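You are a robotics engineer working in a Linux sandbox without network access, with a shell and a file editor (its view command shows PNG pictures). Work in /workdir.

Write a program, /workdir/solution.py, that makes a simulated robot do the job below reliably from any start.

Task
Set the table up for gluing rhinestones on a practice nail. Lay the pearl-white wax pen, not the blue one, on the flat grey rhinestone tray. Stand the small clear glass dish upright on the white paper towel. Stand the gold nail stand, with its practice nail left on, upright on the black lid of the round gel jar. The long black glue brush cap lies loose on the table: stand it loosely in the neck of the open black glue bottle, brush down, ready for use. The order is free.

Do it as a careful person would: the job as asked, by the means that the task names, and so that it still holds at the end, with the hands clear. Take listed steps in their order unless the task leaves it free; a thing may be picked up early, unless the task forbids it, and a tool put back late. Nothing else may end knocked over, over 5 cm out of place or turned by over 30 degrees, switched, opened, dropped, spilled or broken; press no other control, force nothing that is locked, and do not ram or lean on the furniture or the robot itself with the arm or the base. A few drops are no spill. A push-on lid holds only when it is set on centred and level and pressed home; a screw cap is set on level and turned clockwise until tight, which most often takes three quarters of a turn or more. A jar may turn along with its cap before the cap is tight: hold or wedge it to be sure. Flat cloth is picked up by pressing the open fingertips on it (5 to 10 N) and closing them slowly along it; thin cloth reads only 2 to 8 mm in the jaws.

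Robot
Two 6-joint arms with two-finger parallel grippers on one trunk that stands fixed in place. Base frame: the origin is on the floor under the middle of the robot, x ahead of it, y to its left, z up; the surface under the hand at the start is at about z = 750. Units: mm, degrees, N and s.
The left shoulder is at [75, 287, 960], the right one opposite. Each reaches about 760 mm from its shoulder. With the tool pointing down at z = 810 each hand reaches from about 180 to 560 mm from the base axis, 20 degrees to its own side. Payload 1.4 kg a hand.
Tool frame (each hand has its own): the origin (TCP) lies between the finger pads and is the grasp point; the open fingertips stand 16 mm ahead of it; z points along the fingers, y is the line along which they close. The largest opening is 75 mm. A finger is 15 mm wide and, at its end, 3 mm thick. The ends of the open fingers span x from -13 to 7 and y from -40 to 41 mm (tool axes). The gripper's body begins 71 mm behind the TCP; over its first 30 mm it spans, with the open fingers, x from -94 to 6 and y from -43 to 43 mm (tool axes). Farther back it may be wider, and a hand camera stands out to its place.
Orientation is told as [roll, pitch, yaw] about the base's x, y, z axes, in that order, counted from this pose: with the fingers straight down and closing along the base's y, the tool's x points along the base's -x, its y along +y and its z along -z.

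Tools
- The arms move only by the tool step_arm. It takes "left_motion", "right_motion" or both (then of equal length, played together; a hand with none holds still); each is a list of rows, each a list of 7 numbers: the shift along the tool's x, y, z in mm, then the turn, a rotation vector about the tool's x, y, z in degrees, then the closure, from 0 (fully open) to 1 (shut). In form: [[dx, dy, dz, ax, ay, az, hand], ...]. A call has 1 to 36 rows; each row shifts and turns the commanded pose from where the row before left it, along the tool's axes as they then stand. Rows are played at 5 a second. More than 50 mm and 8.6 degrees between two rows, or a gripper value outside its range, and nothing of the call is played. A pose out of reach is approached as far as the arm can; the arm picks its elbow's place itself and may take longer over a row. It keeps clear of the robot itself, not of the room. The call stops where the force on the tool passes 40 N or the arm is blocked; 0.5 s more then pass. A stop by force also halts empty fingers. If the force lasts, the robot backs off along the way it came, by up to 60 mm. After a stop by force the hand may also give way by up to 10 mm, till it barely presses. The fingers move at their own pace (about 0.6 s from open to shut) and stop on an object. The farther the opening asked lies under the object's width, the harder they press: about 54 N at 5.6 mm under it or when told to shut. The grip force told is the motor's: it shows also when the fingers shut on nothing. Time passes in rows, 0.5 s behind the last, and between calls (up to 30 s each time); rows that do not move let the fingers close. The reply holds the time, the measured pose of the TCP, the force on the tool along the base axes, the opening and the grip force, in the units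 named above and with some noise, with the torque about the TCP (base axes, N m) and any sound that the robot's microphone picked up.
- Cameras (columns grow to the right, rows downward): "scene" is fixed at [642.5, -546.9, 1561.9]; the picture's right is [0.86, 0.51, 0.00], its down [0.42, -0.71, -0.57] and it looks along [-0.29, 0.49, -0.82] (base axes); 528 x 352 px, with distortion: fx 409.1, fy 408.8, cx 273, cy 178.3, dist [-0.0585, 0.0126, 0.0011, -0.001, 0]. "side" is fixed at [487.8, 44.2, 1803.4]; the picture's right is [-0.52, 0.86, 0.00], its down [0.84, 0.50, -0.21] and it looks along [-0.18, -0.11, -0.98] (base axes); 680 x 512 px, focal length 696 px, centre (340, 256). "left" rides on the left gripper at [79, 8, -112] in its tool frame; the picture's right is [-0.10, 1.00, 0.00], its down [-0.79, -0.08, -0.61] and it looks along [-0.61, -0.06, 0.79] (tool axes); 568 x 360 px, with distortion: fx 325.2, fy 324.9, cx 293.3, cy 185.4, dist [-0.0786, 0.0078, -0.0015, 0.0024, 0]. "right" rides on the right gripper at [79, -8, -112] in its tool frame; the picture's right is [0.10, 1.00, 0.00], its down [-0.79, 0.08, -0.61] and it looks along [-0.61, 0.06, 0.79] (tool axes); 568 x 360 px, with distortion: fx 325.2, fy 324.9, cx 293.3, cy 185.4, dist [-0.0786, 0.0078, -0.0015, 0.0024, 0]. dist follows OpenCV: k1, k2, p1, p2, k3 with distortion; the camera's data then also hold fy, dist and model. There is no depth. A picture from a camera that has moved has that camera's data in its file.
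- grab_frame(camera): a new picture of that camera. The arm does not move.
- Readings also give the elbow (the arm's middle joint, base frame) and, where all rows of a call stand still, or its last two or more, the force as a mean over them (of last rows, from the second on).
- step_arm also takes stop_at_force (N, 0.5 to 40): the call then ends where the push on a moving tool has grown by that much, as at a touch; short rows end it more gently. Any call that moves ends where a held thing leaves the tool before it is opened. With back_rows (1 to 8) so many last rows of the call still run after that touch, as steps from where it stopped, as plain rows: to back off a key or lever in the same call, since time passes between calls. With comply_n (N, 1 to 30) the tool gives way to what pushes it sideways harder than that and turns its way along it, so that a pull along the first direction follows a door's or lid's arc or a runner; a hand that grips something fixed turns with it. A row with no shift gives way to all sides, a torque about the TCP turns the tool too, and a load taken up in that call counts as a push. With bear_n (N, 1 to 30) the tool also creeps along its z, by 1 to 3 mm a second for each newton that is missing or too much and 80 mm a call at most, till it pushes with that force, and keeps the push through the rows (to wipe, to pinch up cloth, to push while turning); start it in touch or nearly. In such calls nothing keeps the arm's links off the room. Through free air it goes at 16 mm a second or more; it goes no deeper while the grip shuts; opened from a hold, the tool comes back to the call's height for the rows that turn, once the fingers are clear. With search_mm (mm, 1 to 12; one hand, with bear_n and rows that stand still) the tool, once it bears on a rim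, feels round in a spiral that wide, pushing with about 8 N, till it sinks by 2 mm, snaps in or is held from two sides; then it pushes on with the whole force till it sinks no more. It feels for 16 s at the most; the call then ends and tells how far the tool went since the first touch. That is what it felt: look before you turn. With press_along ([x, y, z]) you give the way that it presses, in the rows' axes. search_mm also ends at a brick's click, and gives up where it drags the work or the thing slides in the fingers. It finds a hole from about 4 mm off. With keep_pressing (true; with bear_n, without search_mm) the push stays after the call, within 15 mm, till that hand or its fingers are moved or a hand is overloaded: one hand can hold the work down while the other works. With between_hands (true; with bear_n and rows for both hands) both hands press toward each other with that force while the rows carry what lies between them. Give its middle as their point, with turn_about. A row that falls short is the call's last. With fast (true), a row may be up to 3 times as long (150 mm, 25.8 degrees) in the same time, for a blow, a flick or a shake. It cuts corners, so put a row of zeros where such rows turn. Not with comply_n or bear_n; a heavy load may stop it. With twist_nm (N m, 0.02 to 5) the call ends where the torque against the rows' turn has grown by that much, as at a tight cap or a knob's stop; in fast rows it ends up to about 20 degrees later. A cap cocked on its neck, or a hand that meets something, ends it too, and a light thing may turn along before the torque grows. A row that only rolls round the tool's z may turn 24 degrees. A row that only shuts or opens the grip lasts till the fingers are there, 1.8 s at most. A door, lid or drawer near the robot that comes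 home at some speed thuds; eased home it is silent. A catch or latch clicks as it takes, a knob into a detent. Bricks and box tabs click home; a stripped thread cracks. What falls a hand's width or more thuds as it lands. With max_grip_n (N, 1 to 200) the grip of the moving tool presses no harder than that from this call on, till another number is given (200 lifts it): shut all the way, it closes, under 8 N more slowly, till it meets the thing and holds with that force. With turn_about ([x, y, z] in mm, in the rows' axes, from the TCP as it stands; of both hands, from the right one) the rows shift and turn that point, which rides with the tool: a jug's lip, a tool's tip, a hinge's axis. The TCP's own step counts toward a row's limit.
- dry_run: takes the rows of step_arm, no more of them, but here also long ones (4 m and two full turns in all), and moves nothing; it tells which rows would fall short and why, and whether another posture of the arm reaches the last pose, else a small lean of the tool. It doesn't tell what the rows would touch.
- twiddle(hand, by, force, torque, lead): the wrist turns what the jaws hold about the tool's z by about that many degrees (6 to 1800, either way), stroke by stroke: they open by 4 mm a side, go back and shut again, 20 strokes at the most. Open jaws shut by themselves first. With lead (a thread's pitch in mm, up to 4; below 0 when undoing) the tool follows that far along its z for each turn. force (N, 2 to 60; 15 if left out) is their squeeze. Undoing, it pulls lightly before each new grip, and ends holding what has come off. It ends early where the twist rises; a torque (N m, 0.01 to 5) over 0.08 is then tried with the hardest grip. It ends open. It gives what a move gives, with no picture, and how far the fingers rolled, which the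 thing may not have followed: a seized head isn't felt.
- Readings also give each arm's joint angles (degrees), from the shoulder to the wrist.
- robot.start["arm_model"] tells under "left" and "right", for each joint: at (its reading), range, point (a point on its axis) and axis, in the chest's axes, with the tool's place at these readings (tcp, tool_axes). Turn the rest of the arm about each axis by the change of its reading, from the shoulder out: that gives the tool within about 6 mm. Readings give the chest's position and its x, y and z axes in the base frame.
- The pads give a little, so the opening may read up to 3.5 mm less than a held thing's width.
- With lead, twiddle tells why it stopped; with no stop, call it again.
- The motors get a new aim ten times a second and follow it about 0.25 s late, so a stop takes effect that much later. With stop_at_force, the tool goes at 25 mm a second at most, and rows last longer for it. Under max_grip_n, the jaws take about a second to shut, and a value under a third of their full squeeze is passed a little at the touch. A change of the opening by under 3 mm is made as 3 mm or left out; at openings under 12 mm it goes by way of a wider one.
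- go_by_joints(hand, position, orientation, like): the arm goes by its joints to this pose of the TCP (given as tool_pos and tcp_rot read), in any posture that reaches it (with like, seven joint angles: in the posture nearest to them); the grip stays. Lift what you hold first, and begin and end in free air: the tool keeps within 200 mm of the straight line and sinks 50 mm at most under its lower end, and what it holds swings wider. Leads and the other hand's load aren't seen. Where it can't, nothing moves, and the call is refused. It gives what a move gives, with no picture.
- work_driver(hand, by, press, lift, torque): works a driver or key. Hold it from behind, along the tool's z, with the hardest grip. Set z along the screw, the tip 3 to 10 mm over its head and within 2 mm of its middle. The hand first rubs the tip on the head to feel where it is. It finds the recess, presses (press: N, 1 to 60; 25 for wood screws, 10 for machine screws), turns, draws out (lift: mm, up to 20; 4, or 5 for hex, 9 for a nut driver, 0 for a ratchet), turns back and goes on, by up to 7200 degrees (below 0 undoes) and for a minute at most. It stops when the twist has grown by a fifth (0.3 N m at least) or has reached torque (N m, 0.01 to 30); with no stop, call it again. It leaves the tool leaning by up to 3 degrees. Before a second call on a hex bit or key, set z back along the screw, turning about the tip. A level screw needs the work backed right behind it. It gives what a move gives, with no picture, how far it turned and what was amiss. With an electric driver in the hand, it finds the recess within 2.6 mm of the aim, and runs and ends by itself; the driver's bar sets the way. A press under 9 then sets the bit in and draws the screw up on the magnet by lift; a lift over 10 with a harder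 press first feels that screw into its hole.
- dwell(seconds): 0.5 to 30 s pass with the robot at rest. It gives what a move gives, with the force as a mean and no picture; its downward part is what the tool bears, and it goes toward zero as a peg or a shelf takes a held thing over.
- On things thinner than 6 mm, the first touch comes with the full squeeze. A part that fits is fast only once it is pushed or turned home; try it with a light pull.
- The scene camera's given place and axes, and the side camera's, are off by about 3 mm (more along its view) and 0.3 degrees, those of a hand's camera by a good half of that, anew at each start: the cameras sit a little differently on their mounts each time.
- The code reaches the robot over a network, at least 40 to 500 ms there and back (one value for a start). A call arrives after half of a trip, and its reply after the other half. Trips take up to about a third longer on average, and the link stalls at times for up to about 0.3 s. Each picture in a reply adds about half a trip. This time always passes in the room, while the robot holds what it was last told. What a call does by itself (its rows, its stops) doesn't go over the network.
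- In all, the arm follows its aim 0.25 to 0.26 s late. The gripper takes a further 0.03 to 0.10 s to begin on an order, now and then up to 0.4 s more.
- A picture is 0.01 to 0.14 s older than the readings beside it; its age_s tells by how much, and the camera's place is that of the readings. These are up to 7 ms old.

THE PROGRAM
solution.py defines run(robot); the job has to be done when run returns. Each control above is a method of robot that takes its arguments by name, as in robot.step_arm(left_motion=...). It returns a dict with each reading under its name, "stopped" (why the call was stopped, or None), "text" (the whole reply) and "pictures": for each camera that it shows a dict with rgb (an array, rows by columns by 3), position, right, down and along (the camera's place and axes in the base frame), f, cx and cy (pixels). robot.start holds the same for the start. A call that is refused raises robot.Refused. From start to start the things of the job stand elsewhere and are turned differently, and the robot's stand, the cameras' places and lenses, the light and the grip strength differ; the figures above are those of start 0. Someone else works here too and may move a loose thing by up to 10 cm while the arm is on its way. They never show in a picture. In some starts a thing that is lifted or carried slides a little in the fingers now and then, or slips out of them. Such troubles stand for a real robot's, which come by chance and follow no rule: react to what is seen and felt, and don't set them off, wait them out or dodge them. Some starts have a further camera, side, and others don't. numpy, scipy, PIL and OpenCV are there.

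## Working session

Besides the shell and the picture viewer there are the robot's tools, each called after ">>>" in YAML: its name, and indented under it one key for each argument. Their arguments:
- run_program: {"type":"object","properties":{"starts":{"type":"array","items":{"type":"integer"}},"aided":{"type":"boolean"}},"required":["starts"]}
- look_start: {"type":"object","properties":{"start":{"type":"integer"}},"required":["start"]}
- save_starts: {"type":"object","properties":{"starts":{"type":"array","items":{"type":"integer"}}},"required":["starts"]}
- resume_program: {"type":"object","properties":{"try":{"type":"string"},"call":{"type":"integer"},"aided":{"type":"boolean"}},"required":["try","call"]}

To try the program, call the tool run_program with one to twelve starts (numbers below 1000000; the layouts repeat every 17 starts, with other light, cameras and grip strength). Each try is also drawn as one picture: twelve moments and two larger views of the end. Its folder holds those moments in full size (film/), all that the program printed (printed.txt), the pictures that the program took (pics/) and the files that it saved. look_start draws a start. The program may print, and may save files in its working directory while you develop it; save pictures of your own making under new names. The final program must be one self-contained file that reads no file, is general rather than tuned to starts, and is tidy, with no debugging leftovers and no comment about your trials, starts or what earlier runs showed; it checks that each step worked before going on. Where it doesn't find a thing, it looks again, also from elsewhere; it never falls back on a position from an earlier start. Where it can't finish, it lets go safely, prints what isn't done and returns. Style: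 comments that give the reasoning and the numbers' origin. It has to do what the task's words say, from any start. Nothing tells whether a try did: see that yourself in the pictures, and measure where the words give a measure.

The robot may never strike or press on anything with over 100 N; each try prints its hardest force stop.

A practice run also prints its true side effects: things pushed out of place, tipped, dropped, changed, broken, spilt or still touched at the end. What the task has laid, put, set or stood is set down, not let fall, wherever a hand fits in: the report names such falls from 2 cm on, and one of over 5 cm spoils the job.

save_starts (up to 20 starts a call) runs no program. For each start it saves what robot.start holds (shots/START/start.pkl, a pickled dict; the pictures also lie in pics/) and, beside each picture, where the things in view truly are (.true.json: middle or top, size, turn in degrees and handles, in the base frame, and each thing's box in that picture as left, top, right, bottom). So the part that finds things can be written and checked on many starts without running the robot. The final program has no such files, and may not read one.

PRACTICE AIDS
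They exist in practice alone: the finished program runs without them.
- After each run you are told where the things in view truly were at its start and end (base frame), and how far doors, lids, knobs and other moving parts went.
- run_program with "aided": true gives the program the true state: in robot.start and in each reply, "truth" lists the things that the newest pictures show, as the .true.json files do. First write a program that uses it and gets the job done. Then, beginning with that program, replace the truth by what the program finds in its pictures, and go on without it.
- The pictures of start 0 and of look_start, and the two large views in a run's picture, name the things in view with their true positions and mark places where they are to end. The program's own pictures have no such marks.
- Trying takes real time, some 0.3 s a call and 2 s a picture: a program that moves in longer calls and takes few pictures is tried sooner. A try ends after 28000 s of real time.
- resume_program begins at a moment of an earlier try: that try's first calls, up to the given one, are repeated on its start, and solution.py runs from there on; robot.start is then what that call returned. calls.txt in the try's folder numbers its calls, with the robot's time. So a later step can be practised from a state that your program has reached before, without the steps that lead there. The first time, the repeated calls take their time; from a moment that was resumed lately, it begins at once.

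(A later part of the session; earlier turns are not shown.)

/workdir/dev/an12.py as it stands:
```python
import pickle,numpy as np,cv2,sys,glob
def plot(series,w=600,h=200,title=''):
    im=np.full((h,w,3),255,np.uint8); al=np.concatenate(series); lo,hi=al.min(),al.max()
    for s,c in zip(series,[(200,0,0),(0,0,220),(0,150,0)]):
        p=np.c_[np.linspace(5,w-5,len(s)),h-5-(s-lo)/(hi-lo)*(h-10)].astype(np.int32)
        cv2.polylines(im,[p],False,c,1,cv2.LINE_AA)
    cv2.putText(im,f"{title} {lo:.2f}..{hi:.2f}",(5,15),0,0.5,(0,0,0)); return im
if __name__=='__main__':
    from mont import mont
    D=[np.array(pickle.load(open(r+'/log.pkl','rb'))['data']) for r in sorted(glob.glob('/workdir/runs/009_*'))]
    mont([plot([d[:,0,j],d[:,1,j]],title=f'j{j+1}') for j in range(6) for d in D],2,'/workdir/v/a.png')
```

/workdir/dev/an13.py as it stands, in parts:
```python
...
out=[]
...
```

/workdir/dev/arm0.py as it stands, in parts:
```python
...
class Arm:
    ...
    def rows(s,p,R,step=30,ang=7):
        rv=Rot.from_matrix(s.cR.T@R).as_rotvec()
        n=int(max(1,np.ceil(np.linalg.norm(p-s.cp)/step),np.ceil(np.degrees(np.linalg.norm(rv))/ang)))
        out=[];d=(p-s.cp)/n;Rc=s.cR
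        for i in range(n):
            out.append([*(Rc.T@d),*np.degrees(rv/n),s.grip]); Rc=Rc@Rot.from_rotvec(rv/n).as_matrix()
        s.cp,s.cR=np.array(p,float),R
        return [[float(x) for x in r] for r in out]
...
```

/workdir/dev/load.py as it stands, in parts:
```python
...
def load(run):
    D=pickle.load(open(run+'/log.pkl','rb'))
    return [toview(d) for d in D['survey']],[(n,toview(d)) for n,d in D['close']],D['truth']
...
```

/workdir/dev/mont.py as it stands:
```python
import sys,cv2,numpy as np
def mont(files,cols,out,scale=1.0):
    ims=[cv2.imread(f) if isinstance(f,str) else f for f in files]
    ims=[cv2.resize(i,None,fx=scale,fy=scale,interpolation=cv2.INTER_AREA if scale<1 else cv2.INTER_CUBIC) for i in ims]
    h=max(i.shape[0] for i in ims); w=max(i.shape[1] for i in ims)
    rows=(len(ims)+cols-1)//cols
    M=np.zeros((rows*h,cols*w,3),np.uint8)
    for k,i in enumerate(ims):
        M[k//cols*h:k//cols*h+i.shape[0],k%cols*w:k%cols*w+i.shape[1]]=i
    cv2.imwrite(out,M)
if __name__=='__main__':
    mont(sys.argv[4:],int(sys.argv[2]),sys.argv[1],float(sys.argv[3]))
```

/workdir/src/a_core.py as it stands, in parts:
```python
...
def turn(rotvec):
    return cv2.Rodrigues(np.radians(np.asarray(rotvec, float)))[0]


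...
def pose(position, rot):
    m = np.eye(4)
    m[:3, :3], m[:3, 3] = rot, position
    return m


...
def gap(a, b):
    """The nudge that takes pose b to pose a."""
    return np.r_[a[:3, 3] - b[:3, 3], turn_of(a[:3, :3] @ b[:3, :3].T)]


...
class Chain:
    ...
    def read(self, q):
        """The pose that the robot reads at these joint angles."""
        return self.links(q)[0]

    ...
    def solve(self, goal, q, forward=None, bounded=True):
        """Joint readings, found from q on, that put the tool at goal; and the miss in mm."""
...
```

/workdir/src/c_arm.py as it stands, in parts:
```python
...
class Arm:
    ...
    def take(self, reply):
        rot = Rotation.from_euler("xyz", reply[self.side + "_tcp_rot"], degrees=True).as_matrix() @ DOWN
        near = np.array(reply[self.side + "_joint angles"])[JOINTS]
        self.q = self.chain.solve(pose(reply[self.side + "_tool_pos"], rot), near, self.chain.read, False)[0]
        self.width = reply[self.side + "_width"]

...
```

View /workdir/start0/pics/000_side.png

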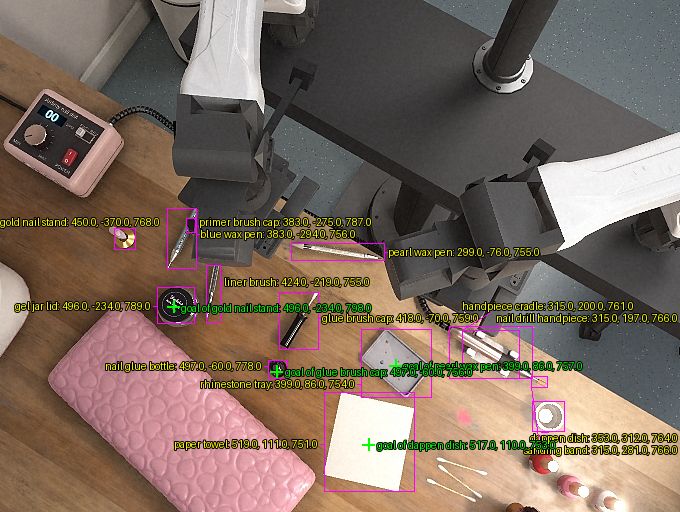

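View /workdir/start0/pics/000_scene.png

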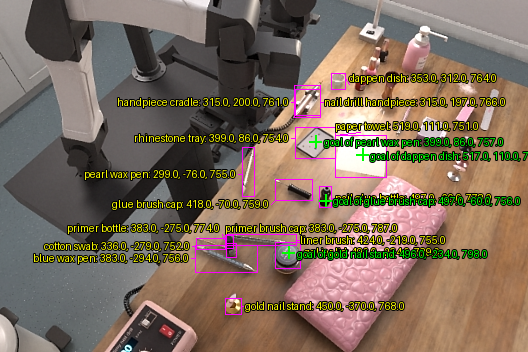

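```bash
cd /workdir && cat dev/an11.py dev/an13.py; cat > dev/fr1.py <<'EOF'
exec(open('/workdir/dev/load.py').read())
class Fake:
    def __init__(s,start): s.start=start
def trace(run):
    D=pickle.load(open(f'runs/{run}/log.pkl','rb')); out={}
    for side in ('left','right'):
        a=Arm(Fake(D['start']),side); cmd=a.command; qc=a.q.copy(); rows=[]
        for i,(n,kw,r) in enumerate(D['log']):
            if n!='step_arm': continue
            m=kw.get(side+'_motion'); path=[qc]
            for row in m or []:
                cmd=cmd@pose(row[:3],turn(row[3:6])); 
                if np.abs(row[:6]).max()>1e-9: qc=a.chain.solve(cmd,qc,a.chain.read,False)[0]; path.append(qc)
            q0=a.q.copy(); a.take(r)
            rows.append(dict(i=i,own=m is not None,q0=q0,q=a.q.copy(),path=np.array(path),cmd=cmd,read=a.chain.read(a.q),f=np.array(r[side+'_ft_force']),n=len(m or []),rest=sum(np.abs(x[:6]).max()<1e-9 for x in map(np.array,m or []))))
        out[side]=rows
    return out
if __name__=='__main__':
    T=trace(sys.argv[1])
    for r in T[sys.argv[2]]:
        if r['own'] and int(sys.argv[3])<=r['i']<int(sys.argv[4]):
            p=r['path']; print(r['i'],r['n'],'dcmd',p[-1]-p[0],'dq',r['q']-r['q0'],'lead',p[-1]-r['q'],gap(r['cmd'],r['read'])[:3])
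EOF
python dev/fr1.py 010_start17 left 44 125
```

```text
import sys,pickle
exec(open('../src/a_core.py').read())
from scipy.optimize import least_squares
np.set_printoptions(precision=2,suppress=True,linewidth=250,sign=' ',floatmode='fixed')
for s in (11,1,6):
    run=f'runs/004_start{s}'
    S=pickle.load(open(run+'/log.pkl','rb'))['start']
    B=pickle.load(open(run+'/ba.pkl','rb'))
    for h in ('right','left'):
        ch=Chain(S,h); V=[b for b in B if b[0]==h]
        if s==11 and h=='right': V=[v for k,v in enumerate(V) if k not in(3,15)]
        TRUE=[v[2]@np.linalg.inv(v[3]) for v in V]; READ=[ch.read(v[1]) for v in V]
        QT=[ch.solve(t,v[1],ch.read,False)[0] for t,v in zip(TRUE,V)]
        def torques(q):
            m,P,A=ch.links(q)
            com=apply(m,[-44,0,-110]); 
            return np.einsum('ij,ij->i',np.cross(com-P,-UP),A)/100
        TT=[torques(q) for q in QT]
        def model(x,q,tt,kind):
            dq=x[:6].copy()
            if 'g' in kind: dq=dq+x[12:18]*(q-ch.home)/100
            if 't' in kind: dq=dq+x[18:24]*tt
            m=ch.read(q+dq)@pose(x[9:12],turn(x[26:29]))
            base=ch.points[0]; lean=turn([x[24],x[25],0]) if 'b' in kind else np.eye(3)
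            return pose(base-lean@base+x[6:9],lean)@m
        for kind in ('Fb','Fgb','Ftb','Ib','Igb','Itb','Ig','Itgb'):
            def res(x): 
                if 'F' in kind: r=np.array([gap(t,model(x,v[1],tt,kind)) for t,v,tt in zip(TRUE,V,TT)])
                else: r=np.array([gap(m,model(x,q,tt,kind)) for m,q,tt in zip(READ,QT,TT)])
                return np.r_[(r/[.5,.5,.5,.1,.1,.1]).ravel(),x/np.r_[[5]*6,[25]*3,[2]*3,[1]*6,[1]*6,[1,1],[.3]*3]]
            o=least_squares(res,np.zeros(29),loss='soft_l1'); r=res(o.x)[:6*len(V)].reshape(-1,6)*[.5,.5,.5,.1,.1,.1]
            print(s,h,kind.ljust(5),round(o.cost,1),r.std(0), *(('off',o.x[:6],'sh',o.x[6:12],'t',o.x[18:24],'b',o.x[24:26]) if kind in('Itb',) else ()))
exec(open('/workdir/dev/load.py').read())
from an12 import plot
ims=[]
out=[]
for r in sorted(glob.glob('/workdir/runs/009_*')):
    D=pickle.load(open(r+'/log.pkl','rb')); ch=Chain(D['start'],'right'); d=np.array(D['data'])
    a0=np.array([31.05,7.93,135.21,-28.51,95.28,3.12]); m0=ch.read(a0); R=turn([0,0,25])
    f=lambda q:np.r_[R.T@gap(ch.read(a0+q),m0)[:3],R.T@gap(ch.read(a0+q),m0)[3:]]
    out.append((np.array([f(x) for x in d[:,0]]),np.array([f(x) for x in d[:,1]])))
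    print(D['log'][20][2]['text'])
mont([plot([o[0][:,j],o[1][:,j]],title='rad tan z roll pitch yaw'.split()[j]) for j in range(6) for o in out],2,'v/a.png')
44 3 dcmd [ 0.00  0.00  0.00  0.00  0.00  0.00] dq [-0.08 -0.05  0.05  0.01 -0.20 -0.18] lead [ 0.18 -0.40  0.06  0.27 -0.11  0.11] [-1.18 -1.22  1.25]
45 2 dcmd [-0.18  0.40 -0.06 -0.27  0.11 -0.11] dq [-0.09  0.01 -0.01 -0.00 -0.00  0.01] lead [ 0.09 -0.01  0.01  0.00  0.00 -0.01] [ 0.00 -0.30 -0.00]
46 29 dcmd [ 66.01  61.54 -64.96   2.81  -1.01 -12.44] dq [ 65.93  60.96 -64.30   2.43  -0.97 -12.08] lead [ 0.16  0.58 -0.65  0.39 -0.04 -0.37] [-0.78 -0.83 -1.65]
47 3 dcmd [ 0.00  0.11  0.67 -0.79 -0.00  0.00] dq [ 0.02  0.26 -0.03 -0.13  0.02  0.02] lead [ 0.15  0.43  0.04 -0.27 -0.06 -0.39] [-0.81 -0.67 -3.59]
48 2 dcmd [ 0.00  0.00  0.00  0.00  0.00  0.00] dq [ 0.01 -0.02  0.03 -0.02 -0.00  0.01] lead [ 0.14  0.45  0.01 -0.25 -0.06 -0.40] [-0.71 -0.67 -3.59]
50 7 dcmd [ 0.27  2.51  5.91 -8.55  0.04  0.20] dq [ 0.12  2.13  6.05 -8.89 -0.05  0.02] lead [ 0.29  0.83 -0.14  0.09  0.03 -0.21] [-2.76  0.56 -5.64]
51 2 dcmd [ 0.00  0.00  0.00  0.00  0.00  0.00] dq [ 0.01 -0.01  0.04 -0.03  0.00  0.01] lead [ 0.28  0.84 -0.18  0.12  0.03 -0.22] [-2.66  0.56 -5.54]
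53 6 dcmd [ 0.07  1.89  1.77 -3.61  0.05 -0.16] dq [ 0.10  2.09  1.55 -3.31 -0.04 -0.40] lead [ 0.25  0.64  0.04 -0.18  0.12  0.02] [-2.17  0.47 -5.05]
54 4 dcmd [ 0.16  0.32  0.39 -0.50  0.05  0.06] dq [ 0.16  0.22  0.69 -0.93  0.10 -0.04] lead [ 0.24  0.74 -0.26  0.25  0.06  0.12] [-2.60  0.78 -4.41]
55 3 dcmd [ 0.06  0.11 -0.09  0.20  0.01  0.05] dq [ 0.07  0.18  0.15  0.20 -0.09  0.17] lead [ 0.23  0.66 -0.50  0.25  0.16 -0.01] [-1.34 -0.30 -3.01]
56 3 dcmd [-0.00  0.16 -0.56  0.41  0.04 -0.06] dq [-0.02  0.15 -0.45  0.30  0.00 -0.12] lead [ 0.24  0.66 -0.61  0.36  0.20  0.06] [-1.29 -0.45 -2.53]
57 6 dcmd [ 0.01  0.87  0.50 -1.39 -0.00  0.01] dq [ 0.06  0.39  0.11 -0.92  0.01  0.06] lead [ 0.19  1.14 -0.22 -0.11  0.19  0.01] [-1.96  1.36 -7.78]
58 4 dcmd [-0.01 -0.41 -0.22  0.63  0.00 -0.01] dq [-0.00 -0.08  0.11 -0.03  0.00 -0.00] lead [ 0.19  0.81 -0.55  0.56  0.19  0.00] [-1.83  1.20 -3.72]
59 2 dcmd [ 0.00  0.00  0.00  0.00  0.00  0.00] dq [ 0.00  0.00  0.00  0.00  0.00  0.00] lead [ 0.19  0.81 -0.55  0.56  0.19  0.00] [-1.83  1.20 -3.72]
61 3 dcmd [ 0.00  0.00  0.00  0.00  0.00  0.00] dq [ 0.01  0.26 -0.42  0.63  0.21 -0.09] lead [ 0.18  0.55 -0.13 -0.08 -0.01  0.09] [-1.73 -0.10 -3.72]
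62 4 dcmd [ 0.00  0.00  0.00  0.00  0.00  0.00] dq [ 0.00  0.00  0.00  0.00  0.00  0.00] lead [ 0.18  0.55 -0.13 -0.08 -0.01  0.09] [-1.73 -0.10 -3.72]
63 3 dcmd [-0.20 -1.59 -0.65  1.91  0.01 -0.11] dq [-0.05 -0.04 -0.35  1.50  0.04  0.06] lead [ 0.03 -1.00 -0.43  0.34 -0.04 -0.07] [ 1.98 -3.68  9.12]
64 27 dcmd [-20.22 -15.99  27.73 -11.53   0.36 -50.64] dq [-20.01 -16.21  27.48 -11.33   0.39 -50.25] lead [-0.18 -0.78 -0.18  0.14 -0.06 -0.47] [ 3.19 -0.93  5.80]
65 3 dcmd [-0.00  0.00 -0.00  0.00 -0.00 -0.00] dq [ 0.00  0.00  0.00  0.00  0.00  0.00] lead [-0.18 -0.78 -0.18  0.14 -0.06 -0.47] [ 3.19 -0.93  5.80]
66 2 dcmd [ 0.00  0.00  0.00  0.00  0.00  0.00] dq [-0.01 -0.01  0.02 -0.01  0.00 -0.01] lead [-0.17 -0.77 -0.20  0.15 -0.07 -0.46] [ 3.19 -1.03  5.80]
68 4 dcmd [-0.23  1.03  0.99 -2.16 -0.03 -0.02] dq [-0.19 -0.02  0.58 -1.90  0.02 -0.27] lead [-0.21  0.27  0.21 -0.10 -0.11 -0.21] [-0.64  2.01 -2.65]
69 4 dcmd [-0.13  0.13  0.32 -0.31 -0.04 -0.13] dq [-0.07 -0.01  0.55 -0.44 -0.05 -0.08] lead [-0.27  0.42 -0.02  0.03 -0.11 -0.26] [-0.08  2.11 -2.78]
70 7 dcmd [ 0.01  1.23  0.52 -1.77 -0.00  0.01] dq [ 0.02  0.63  0.41 -1.22  0.09  0.03] lead [-0.28  1.02  0.09 -0.52 -0.20 -0.28] [-0.52  2.26 -7.43]
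71 4 dcmd [-0.00 -0.43 -0.17  0.60  0.00 -0.00] dq [-0.02 -0.05  0.03  0.01  0.00 -0.02] lead [-0.26  0.64 -0.11  0.07 -0.20 -0.27] [-0.51  2.08 -3.97]
72 3 dcmd [ 0.00  0.00  0.00  0.00  0.00  0.00] dq [-0.11  0.05 -0.03  0.03 -0.13 -0.12] lead [-0.15  0.59 -0.09  0.05 -0.07 -0.15] [-0.71  1.68 -3.67]
73 3 dcmd [ 0.00  0.00  0.00  0.00  0.00  0.00] dq [ 0.01 -0.02  0.03 -0.01 -0.00  0.01] lead [-0.16  0.60 -0.11  0.06 -0.07 -0.16] [-0.61  1.68 -3.67]
74 2 dcmd [ 0.00  0.00  0.00  0.00  0.00  0.00] dq [-0.03  0.08 -0.13  0.13 -0.05  0.06] lead [-0.13  0.52  0.01 -0.07 -0.02 -0.22] [-0.61  1.58 -3.57]
76 12 dcmd [ 0.14 -7.47 -6.47 13.65  0.08  0.17] dq [ 0.07 -5.77 -6.32 13.62  0.13 -0.15] lead [-0.05 -1.18 -0.14 -0.04 -0.07  0.10] [ 2.65 -1.88  8.29]
77 2 dcmd [ 0.00  0.00  0.00  0.00  0.00  0.00] dq [-0.01  0.02 -0.03  0.01  0.00 -0.01] lead [-0.04 -1.19 -0.11 -0.05 -0.07  0.11] [ 2.55 -1.88  8.29]
79 2 dcmd [ 0.03  1.14 -0.55  0.78  0.05 -0.08] dq [-0.07  0.07 -0.34  0.49 -0.00  0.03] lead [ 0.06 -0.13 -0.33  0.24 -0.02 -0.00] [ 0.62 -1.04  2.14]
80 36 dcmd [-43.70 -45.36  34.66   9.98   0.15  62.66] dq [-43.65 -44.92  33.95  10.12   0.09  62.09] lead [ 0.01 -0.56  0.38  0.11  0.04  0.56] [-2.13 -0.58  0.50]
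81 2 dcmd [-2.16 -0.74  0.65  0.07  0.05  0.80] dq [-1.95 -0.57  0.43  0.02  0.18  0.95] lead [-0.20 -0.73  0.60  0.16 -0.09  0.42] [-3.37 -0.40  0.25]
82 3 dcmd [ 0.00  0.00  0.00 -0.00  0.00  0.00] dq [-0.03 -0.02  0.02  0.00  0.00 -0.03] lead [-0.17 -0.71  0.59  0.15 -0.09  0.44] [-3.27 -0.50  0.25]
83 3 dcmd [ 0.00  0.00  0.00  0.00  0.00  0.00] dq [-0.09 -0.18  0.16  0.01 -0.00  0.21] lead [-0.08 -0.53  0.43  0.14 -0.08  0.23] [-2.47 -0.50  0.25]
84 3 dcmd [ 0.00  0.00  0.00  0.00  0.00  0.00] dq [ 0.00  0.00  0.02 -0.02  0.00  0.00] lead [-0.08 -0.54  0.41  0.16 -0.08  0.23] [-2.47 -0.50  0.35]
85 2 dcmd [ 0.08  0.54 -0.41 -0.16  0.08 -0.23] dq [ 0.00  0.02 -0.02 -0.00 -0.00  0.00] lead [-0.00 -0.02  0.02  0.00  0.00 -0.00] [-0.10  0.00 -0.00]
86 10 dcmd [  6.65   7.88  13.15 -36.95   3.63  11.36] dq [  6.30   7.79  12.52 -36.31   3.37  11.01] lead [ 0.35  0.08  0.65 -0.64  0.26  0.34] [-1.50 -1.19 -2.89]
87 3 dcmd [-0.01  1.32  1.51 -2.86 -0.00 -0.01] dq [ 0.08  1.16  1.68 -2.96 -0.06  0.07] lead [ 0.26  0.24  0.48 -0.54  0.32  0.27] [-1.27 -0.55 -2.88]
88 2 dcmd [ 0.00  0.00  0.00  0.00  0.00  0.00] dq [ 0.02 -0.00  0.00  0.00  0.01  0.02] lead [ 0.24  0.24  0.48 -0.54  0.32  0.25] [-1.27 -0.45 -2.88]
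90 7 dcmd [ -0.40   9.45   1.86 -11.38   0.01  -0.57] dq [ -0.22   9.34   1.87 -11.39   0.10  -0.13] lead [ 0.07  0.36  0.48 -0.54  0.22 -0.19] [-2.19  0.38 -3.21]
91 2 dcmd [ 0.00  0.00  0.00  0.00  0.00  0.00] dq [ 0.00  0.00  0.00  0.00  0.00  0.00] lead [ 0.07  0.36  0.48 -0.54  0.22 -0.19] [-2.19  0.38 -3.21]
93 7 dcmd [-0.63  6.10  0.11 -6.20 -0.08 -0.39] dq [-0.37  6.21  0.18 -6.17  0.04 -0.45] lead [-0.19  0.25  0.41 -0.57  0.10 -0.14] [-1.52  1.29 -2.32]
94 3 dcmd [-0.16  0.21  0.33 -0.51  0.02 -0.13] dq [-0.33  0.09  0.29 -0.49 -0.07 -0.32] lead [-0.02  0.36  0.45 -0.59  0.19  0.05] [-2.09  0.50 -2.97]
95 3 dcmd [ 0.08  0.10  0.15 -0.17  0.07  0.09] dq [ 0.03  0.17  0.33 -0.50 -0.02 -0.07] lead [ 0.03  0.29  0.27 -0.26  0.28  0.21] [-1.90  0.41 -2.16]
96 2 dcmd [ 0.00  0.00  0.00  0.00  0.00  0.00] dq [-0.02  0.00  0.03 -0.03 -0.01 -0.02] lead [ 0.05  0.29  0.24 -0.22  0.29  0.23] [-1.80  0.31 -2.06]
98 3 dcmd [ 0.00  0.00  0.00  0.00  0.00  0.00] dq [-0.00  0.18  0.11 -0.04  0.26  0.01] lead [ 0.06  0.11  0.13 -0.18  0.03  0.22] [-0.50 -0.39 -0.86]
99 4 dcmd [ 0.00  0.00  0.00  0.00  0.00  0.00] dq [ 0.00  0.00  0.00  0.00  0.00  0.00] lead [ 0.06  0.11  0.13 -0.18  0.03  0.22] [-0.50 -0.39 -0.86]
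100 3 dcmd [-0.05 -2.32 -0.91  3.20 -0.03 -0.21] dq [ 0.05 -1.45 -0.45  2.99 -0.16 -0.19] lead [-0.04 -0.76 -0.34  0.03  0.16  0.20] [ 4.72  0.76  4.65]
101 36 dcmd [ 24.52  35.33 -61.91  26.20  -1.70  -4.46] dq [ 24.34  34.08 -61.58  25.84  -1.40  -3.99] lead [ 0.14  0.49 -0.67  0.40 -0.15 -0.27] [ 0.14 -1.55 -1.10]
102 2 dcmd [ 0.40  1.55 -2.94  1.37 -0.13 -0.42] dq [ 0.36  1.38 -2.69  1.41 -0.13 -0.42] lead [ 0.17  0.66 -0.92  0.35 -0.15 -0.27] [ 0.96 -2.24 -1.43]
103 3 dcmd [ 0.00  0.00 -0.00  0.00 -0.00 -0.00] dq [ 0.02  0.28 -0.39  0.41 -0.05 -0.07] lead [ 0.16  0.38 -0.52 -0.05 -0.10 -0.20] [ 1.36 -2.14 -0.73]
104 2 dcmd [ 0.00  0.00  0.00  0.00  0.00  0.00] dq [ 0.03 -0.09  0.16 -0.17  0.02  0.02] lead [ 0.13  0.47 -0.68  0.11 -0.11 -0.22] [ 1.36 -1.94 -0.83]
106 4 dcmd [ 0.13  1.01  0.67 -1.74  0.06  0.15] dq [ 0.05  1.19 -0.15 -1.14 -0.00 -0.05] lead [ 0.21  0.30  0.14 -0.49 -0.05 -0.02] [-0.37 -1.89 -2.87]
107 4 dcmd [ 0.15  0.25  0.07 -0.35 -0.00  0.06] dq [ 0.24  0.42  0.31 -0.63 -0.02 -0.05] lead [ 0.11  0.13 -0.10 -0.22 -0.02  0.09] [ 0.56 -1.42 -0.57]
108 3 dcmd [-0.02 -0.05 -0.23  0.22 -0.01  0.01] dq [ 0.01 -0.00 -0.36  0.35 -0.04  0.21] lead [ 0.07  0.08  0.04 -0.35  0.01 -0.11] [ 0.74 -0.88 -0.69]
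109 6 dcmd [ 0.00  0.92  0.61 -1.54  0.00  0.00] dq [ 0.00  0.62  0.14 -1.36 -0.02 -0.30] lead [ 0.07  0.37  0.51 -0.53  0.03  0.19] [-2.07  0.09 -5.15]
110 4 dcmd [-0.00 -0.33 -0.21  0.54 -0.00 -0.00] dq [-0.01  0.05 -0.15  0.20  0.01  0.09] lead [ 0.08 -0.01  0.45 -0.19  0.01  0.10] [-1.96 -0.00 -1.87]
111 3 dcmd [ 0.00  0.00  0.00  0.00  0.00  0.00] dq [ 0.03  0.01 -0.02  0.02  0.08 -0.06] lead [ 0.05 -0.02  0.47 -0.21 -0.07  0.17] [-1.96 -0.00 -1.87]
112 3 dcmd [ 0.00  0.00  0.00  0.00  0.00  0.00] dq [ 0.02 -0.09  0.16  0.13 -0.01  0.03] lead [ 0.02  0.07  0.32 -0.34 -0.06  0.14] [-0.76 -0.20 -1.87]
113 2 dcmd [ 0.00  0.00  0.00  0.00  0.00  0.00] dq [ 0.00  0.01  0.01 -0.02  0.00 -0.00] lead [ 0.02  0.06  0.31 -0.32 -0.06  0.14] [-0.76 -0.20 -1.77]
115 12 dcmd [  0.33 -10.59   2.00   8.69   0.10   0.19] dq [ 0.12 -9.38  2.27  8.01 -0.06  0.14] lead [ 0.23 -1.15  0.04  0.36  0.10  0.18] [-0.10 -1.81  8.75]
116 2 dcmd [ 0.00  0.00  0.00  0.00  0.00  0.00] dq [ 0.00  0.00  0.00  0.00  0.00  0.00] lead [ 0.23 -1.15  0.04  0.36  0.10  0.18] [-0.10 -1.81  8.75]
118 2 dcmd [-0.19  0.76 -0.51  0.45 -0.08 -0.14] dq [-0.06  0.03 -0.20  0.68  0.06  0.05] lead [ 0.09 -0.42 -0.27  0.12 -0.04 -0.00] [ 1.29 -1.47  4.50]
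119 24 dcmd [-30.59 -52.15  46.62  21.17  -1.89  -5.11] dq [-30.50 -52.08  45.53  21.66  -1.62  -5.13] lead [-0.00 -0.49  0.82 -0.36 -0.31  0.01] [-2.17 -1.22 -1.71]
120 3 dcmd [ 0.00  0.00 -0.00  0.00  0.00 -0.00] dq [-0.02 -0.00  0.00 -0.00 -0.00  0.08] lead [ 0.02 -0.49  0.82 -0.36 -0.31 -0.07] [-2.17 -1.22 -1.71]
121 3 dcmd [ 0.00  0.00  0.00  0.00  0.00  0.00] dq [ 0.04  0.06  0.02  0.03  0.00 -0.06] lead [-0.02 -0.54  0.81 -0.39 -0.31 -0.00] [-1.97 -1.12 -1.51]
```

```bash
cd /workdir && cat dev/an12.py; cat > dev/fr2.py <<'EOF'
exec(open('/workdir/dev/fr1.py').read().split("if __name__")[0])
import matplotlib
EOF
python dev/fr2.py; cat > dev/fr2.py <<'EOF'
exec(open('/workdir/dev/fr1.py').read().split("if __name__")[0])
runs=['010_start17','010_start18','010_start22','010_start28']
ALL={(r,s):t for r in runs for s,t in trace(r).items()}
pickle.dump(ALL,open('dev/fr.pkl','wb'))
for (run,side),T in ALL.items():
    print(run,side)
    for j in range(6):
        P=[];N=[]
        for r in T:
            if not r['own'] or len(r['path'])<2 or r['rest']<2: continue
            p=r['path'][:,j]; 
            # monotone last stretch
            d=np.diff(p); s=np.sign(d[-1]); k=len(d)-1
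            while k>0 and np.sign(d[k-1])==s: k-=1
            if abs(p[-1]-p[k])>2.5: (P if s>0 else N).append(p[-1]-r['q'][j])
        print('  j',j,f"pos {np.mean(P):.2f} +- {np.std(P):.2f} ({len(P)})  neg {np.mean(N):.2f} +- {np.std(N):.2f} ({len(N)})")
EOF
python dev/fr2.py
```

```text
import pickle,numpy as np,cv2,sys,glob
def plot(series,w=600,h=200,title=''):
    im=np.full((h,w,3),255,np.uint8); al=np.concatenate(series); lo,hi=al.min(),al.max()
    for s,c in zip(series,[(200,0,0),(0,0,220),(0,150,0)]):
        p=np.c_[np.linspace(5,w-5,len(s)),h-5-(s-lo)/(hi-lo)*(h-10)].astype(np.int32)
        cv2.polylines(im,[p],False,c,1,cv2.LINE_AA)
    cv2.putText(im,f"{title} {lo:.2f}..{hi:.2f}",(5,15),0,0.5,(0,0,0)); return im
if __name__=='__main__':
    from mont import mont
    D=[np.array(pickle.load(open(r+'/log.pkl','rb'))['data']) for r in sorted(glob.glob('/workdir/runs/009_*'))]
    mont([plot([d[:,0,j],d[:,1,j]],title=f'j{j+1}') for j in range(6) for d in D],2,'/workdir/v/a.png')
010_start17 left
  j 0 pos 0.26 +- 0.07 (5)  neg -0.36 +- 0.17 (10)
  j 1 pos 0.48 +- 0.22 (9)  neg -0.77 +- 0.27 (9)
  j 2 pos 0.32 +- 0.28 (8)  neg -0.36 +- 0.30 (6)
  j 3 pos 0.22 +- 0.20 (8)  neg -0.31 +- 0.25 (12)
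  j 4 pos 0.34 +- 0.14 (4)  neg -0.29 +- 0.13 (2)
  j 5 pos 0.20 +- 0.16 (8)  neg -0.25 +- 0.14 (7)
010_start17 right
  j 0 pos 0.25 +- 0.24 (5)  neg -0.12 +- 0.14 (10)
  j 1 pos 0.64 +- 0.17 (5)  neg -0.75 +- 0.45 (8)
  j 2 pos 0.42 +- 0.29 (7)  neg -0.51 +- 0.60 (4)
  j 3 pos 0.09 +- 0.28 (7)  neg -0.23 +- 0.28 (9)
  j 4 pos 0.37 +- 0.20 (4)  neg -0.23 +- 0.04 (2)
  j 5 pos 0.22 +- 0.19 (6)  neg -0.20 +- 0.17 (7)
010_start18 left
  j 0 pos 0.24 +- 0.21 (5)  neg -0.23 +- 0.18 (10)
  j 1 pos 0.40 +- 0.20 (10)  neg -0.84 +- 0.43 (8)
  j 2 pos 0.39 +- 0.21 (8)  neg -0.10 +- 0.51 (5)
  j 3 pos 0.19 +- 0.25 (9)  neg -0.33 +- 0.18 (9)
  j 4 pos 0.16 +- 0.15 (4)  neg -0.40 +- 0.01 (2)
  j 5 pos 0.21 +- 0.25 (8)  neg -0.42 +- 0.22 (7)
010_start18 right
  j 0 pos 0.25 +- 0.10 (5)  neg -0.13 +- 0.08 (10)
  j 1 pos 0.58 +- 0.30 (5)  neg -0.63 +- 0.21 (8)
  j 2 pos 0.40 +- 0.23 (7)  neg -0.25 +- 0.23 (4)
  j 3 pos 0.37 +- 0.31 (7)  neg -0.28 +- 0.22 (9)
  j 4 pos 0.32 +- 0.07 (4)  neg -0.21 +- 0.05 (2)
  j 5 pos 0.31 +- 0.15 (8)  neg -0.24 +- 0.09 (7)
010_start22 left
  j 0 pos 0.11 +- 0.12 (5)  neg -0.10 +- 0.12 (8)
  j 1 pos 0.72 +- 0.24 (7)  neg -0.63 +- 0.19 (8)
  j 2 pos 0.30 +- 0.43 (10)  neg -0.35 +- 0.44 (5)
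  j 3 pos 0.13 +- 0.25 (9)  neg -0.29 +- 0.25 (12)
  j 4 pos 0.27 +- 0.15 (7)  neg -0.01 +- 0.05 (2)
  j 5 pos 0.56 +- 0.34 (8)  neg -0.21 +- 0.22 (7)
010_start22 right
  j 0 pos 0.22 +- 0.25 (5)  neg -0.02 +- 0.12 (10)
  j 1 pos 0.32 +- 0.40 (8)  neg -0.67 +- 0.29 (7)
  j 2 pos 0.51 +- 0.33 (6)  neg 0.28 +- 0.71 (4)
  j 3 pos -0.01 +- 0.36 (7)  neg -0.25 +- 0.35 (9)
  j 4 pos 0.32 +- 0.09 (4)  neg -0.17 +- 0.11 (2)
  j 5 pos 0.26 +- 0.16 (8)  neg -0.23 +- 0.14 (7)
010_start28 left
  j 0 pos 0.12 +- 0.24 (5)  neg -0.10 +- 0.17 (11)
  j 1 pos 0.90 +- 0.36 (9)  neg -0.44 +- 0.18 (8)
  j 2 pos 0.36 +- 0.41 (10)  neg -1.23 +- 0.48 (4)
  j 3 pos 0.35 +- 0.37 (9)  neg -0.22 +- 0.25 (11)
  j 4 pos 0.56 +- 0.18 (4)  neg -0.08 +- 0.24 (2)
  j 5 pos 0.50 +- 0.40 (8)  neg -0.10 +- 0.24 (8)
010_start28 right
  j 0 pos 0.37 +- 0.15 (5)  neg 0.06 +- 0.12 (10)
  j 1 pos 0.63 +- 0.34 (5)  neg -0.81 +- 0.26 (8)
  j 2 pos 0.52 +- 0.30 (7)  neg -0.45 +- 0.42 (3)
  j 3 pos 0.16 +- 0.17 (6)  neg -0.33 +- 0.17 (9)
  j 4 pos 0.53 +- 0.14 (4)  neg -0.13 +- 0.15 (2)
  j 5 pos 0.56 +- 0.15 (6)  neg -0.07 +- 0.25 (7)Traceback (most recent call last):
  File "/workdir/dev/fr2.py", line 2, in <module>
    import matplotlib
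ModuleNotFoundError: No module named 'matplotlib'
```

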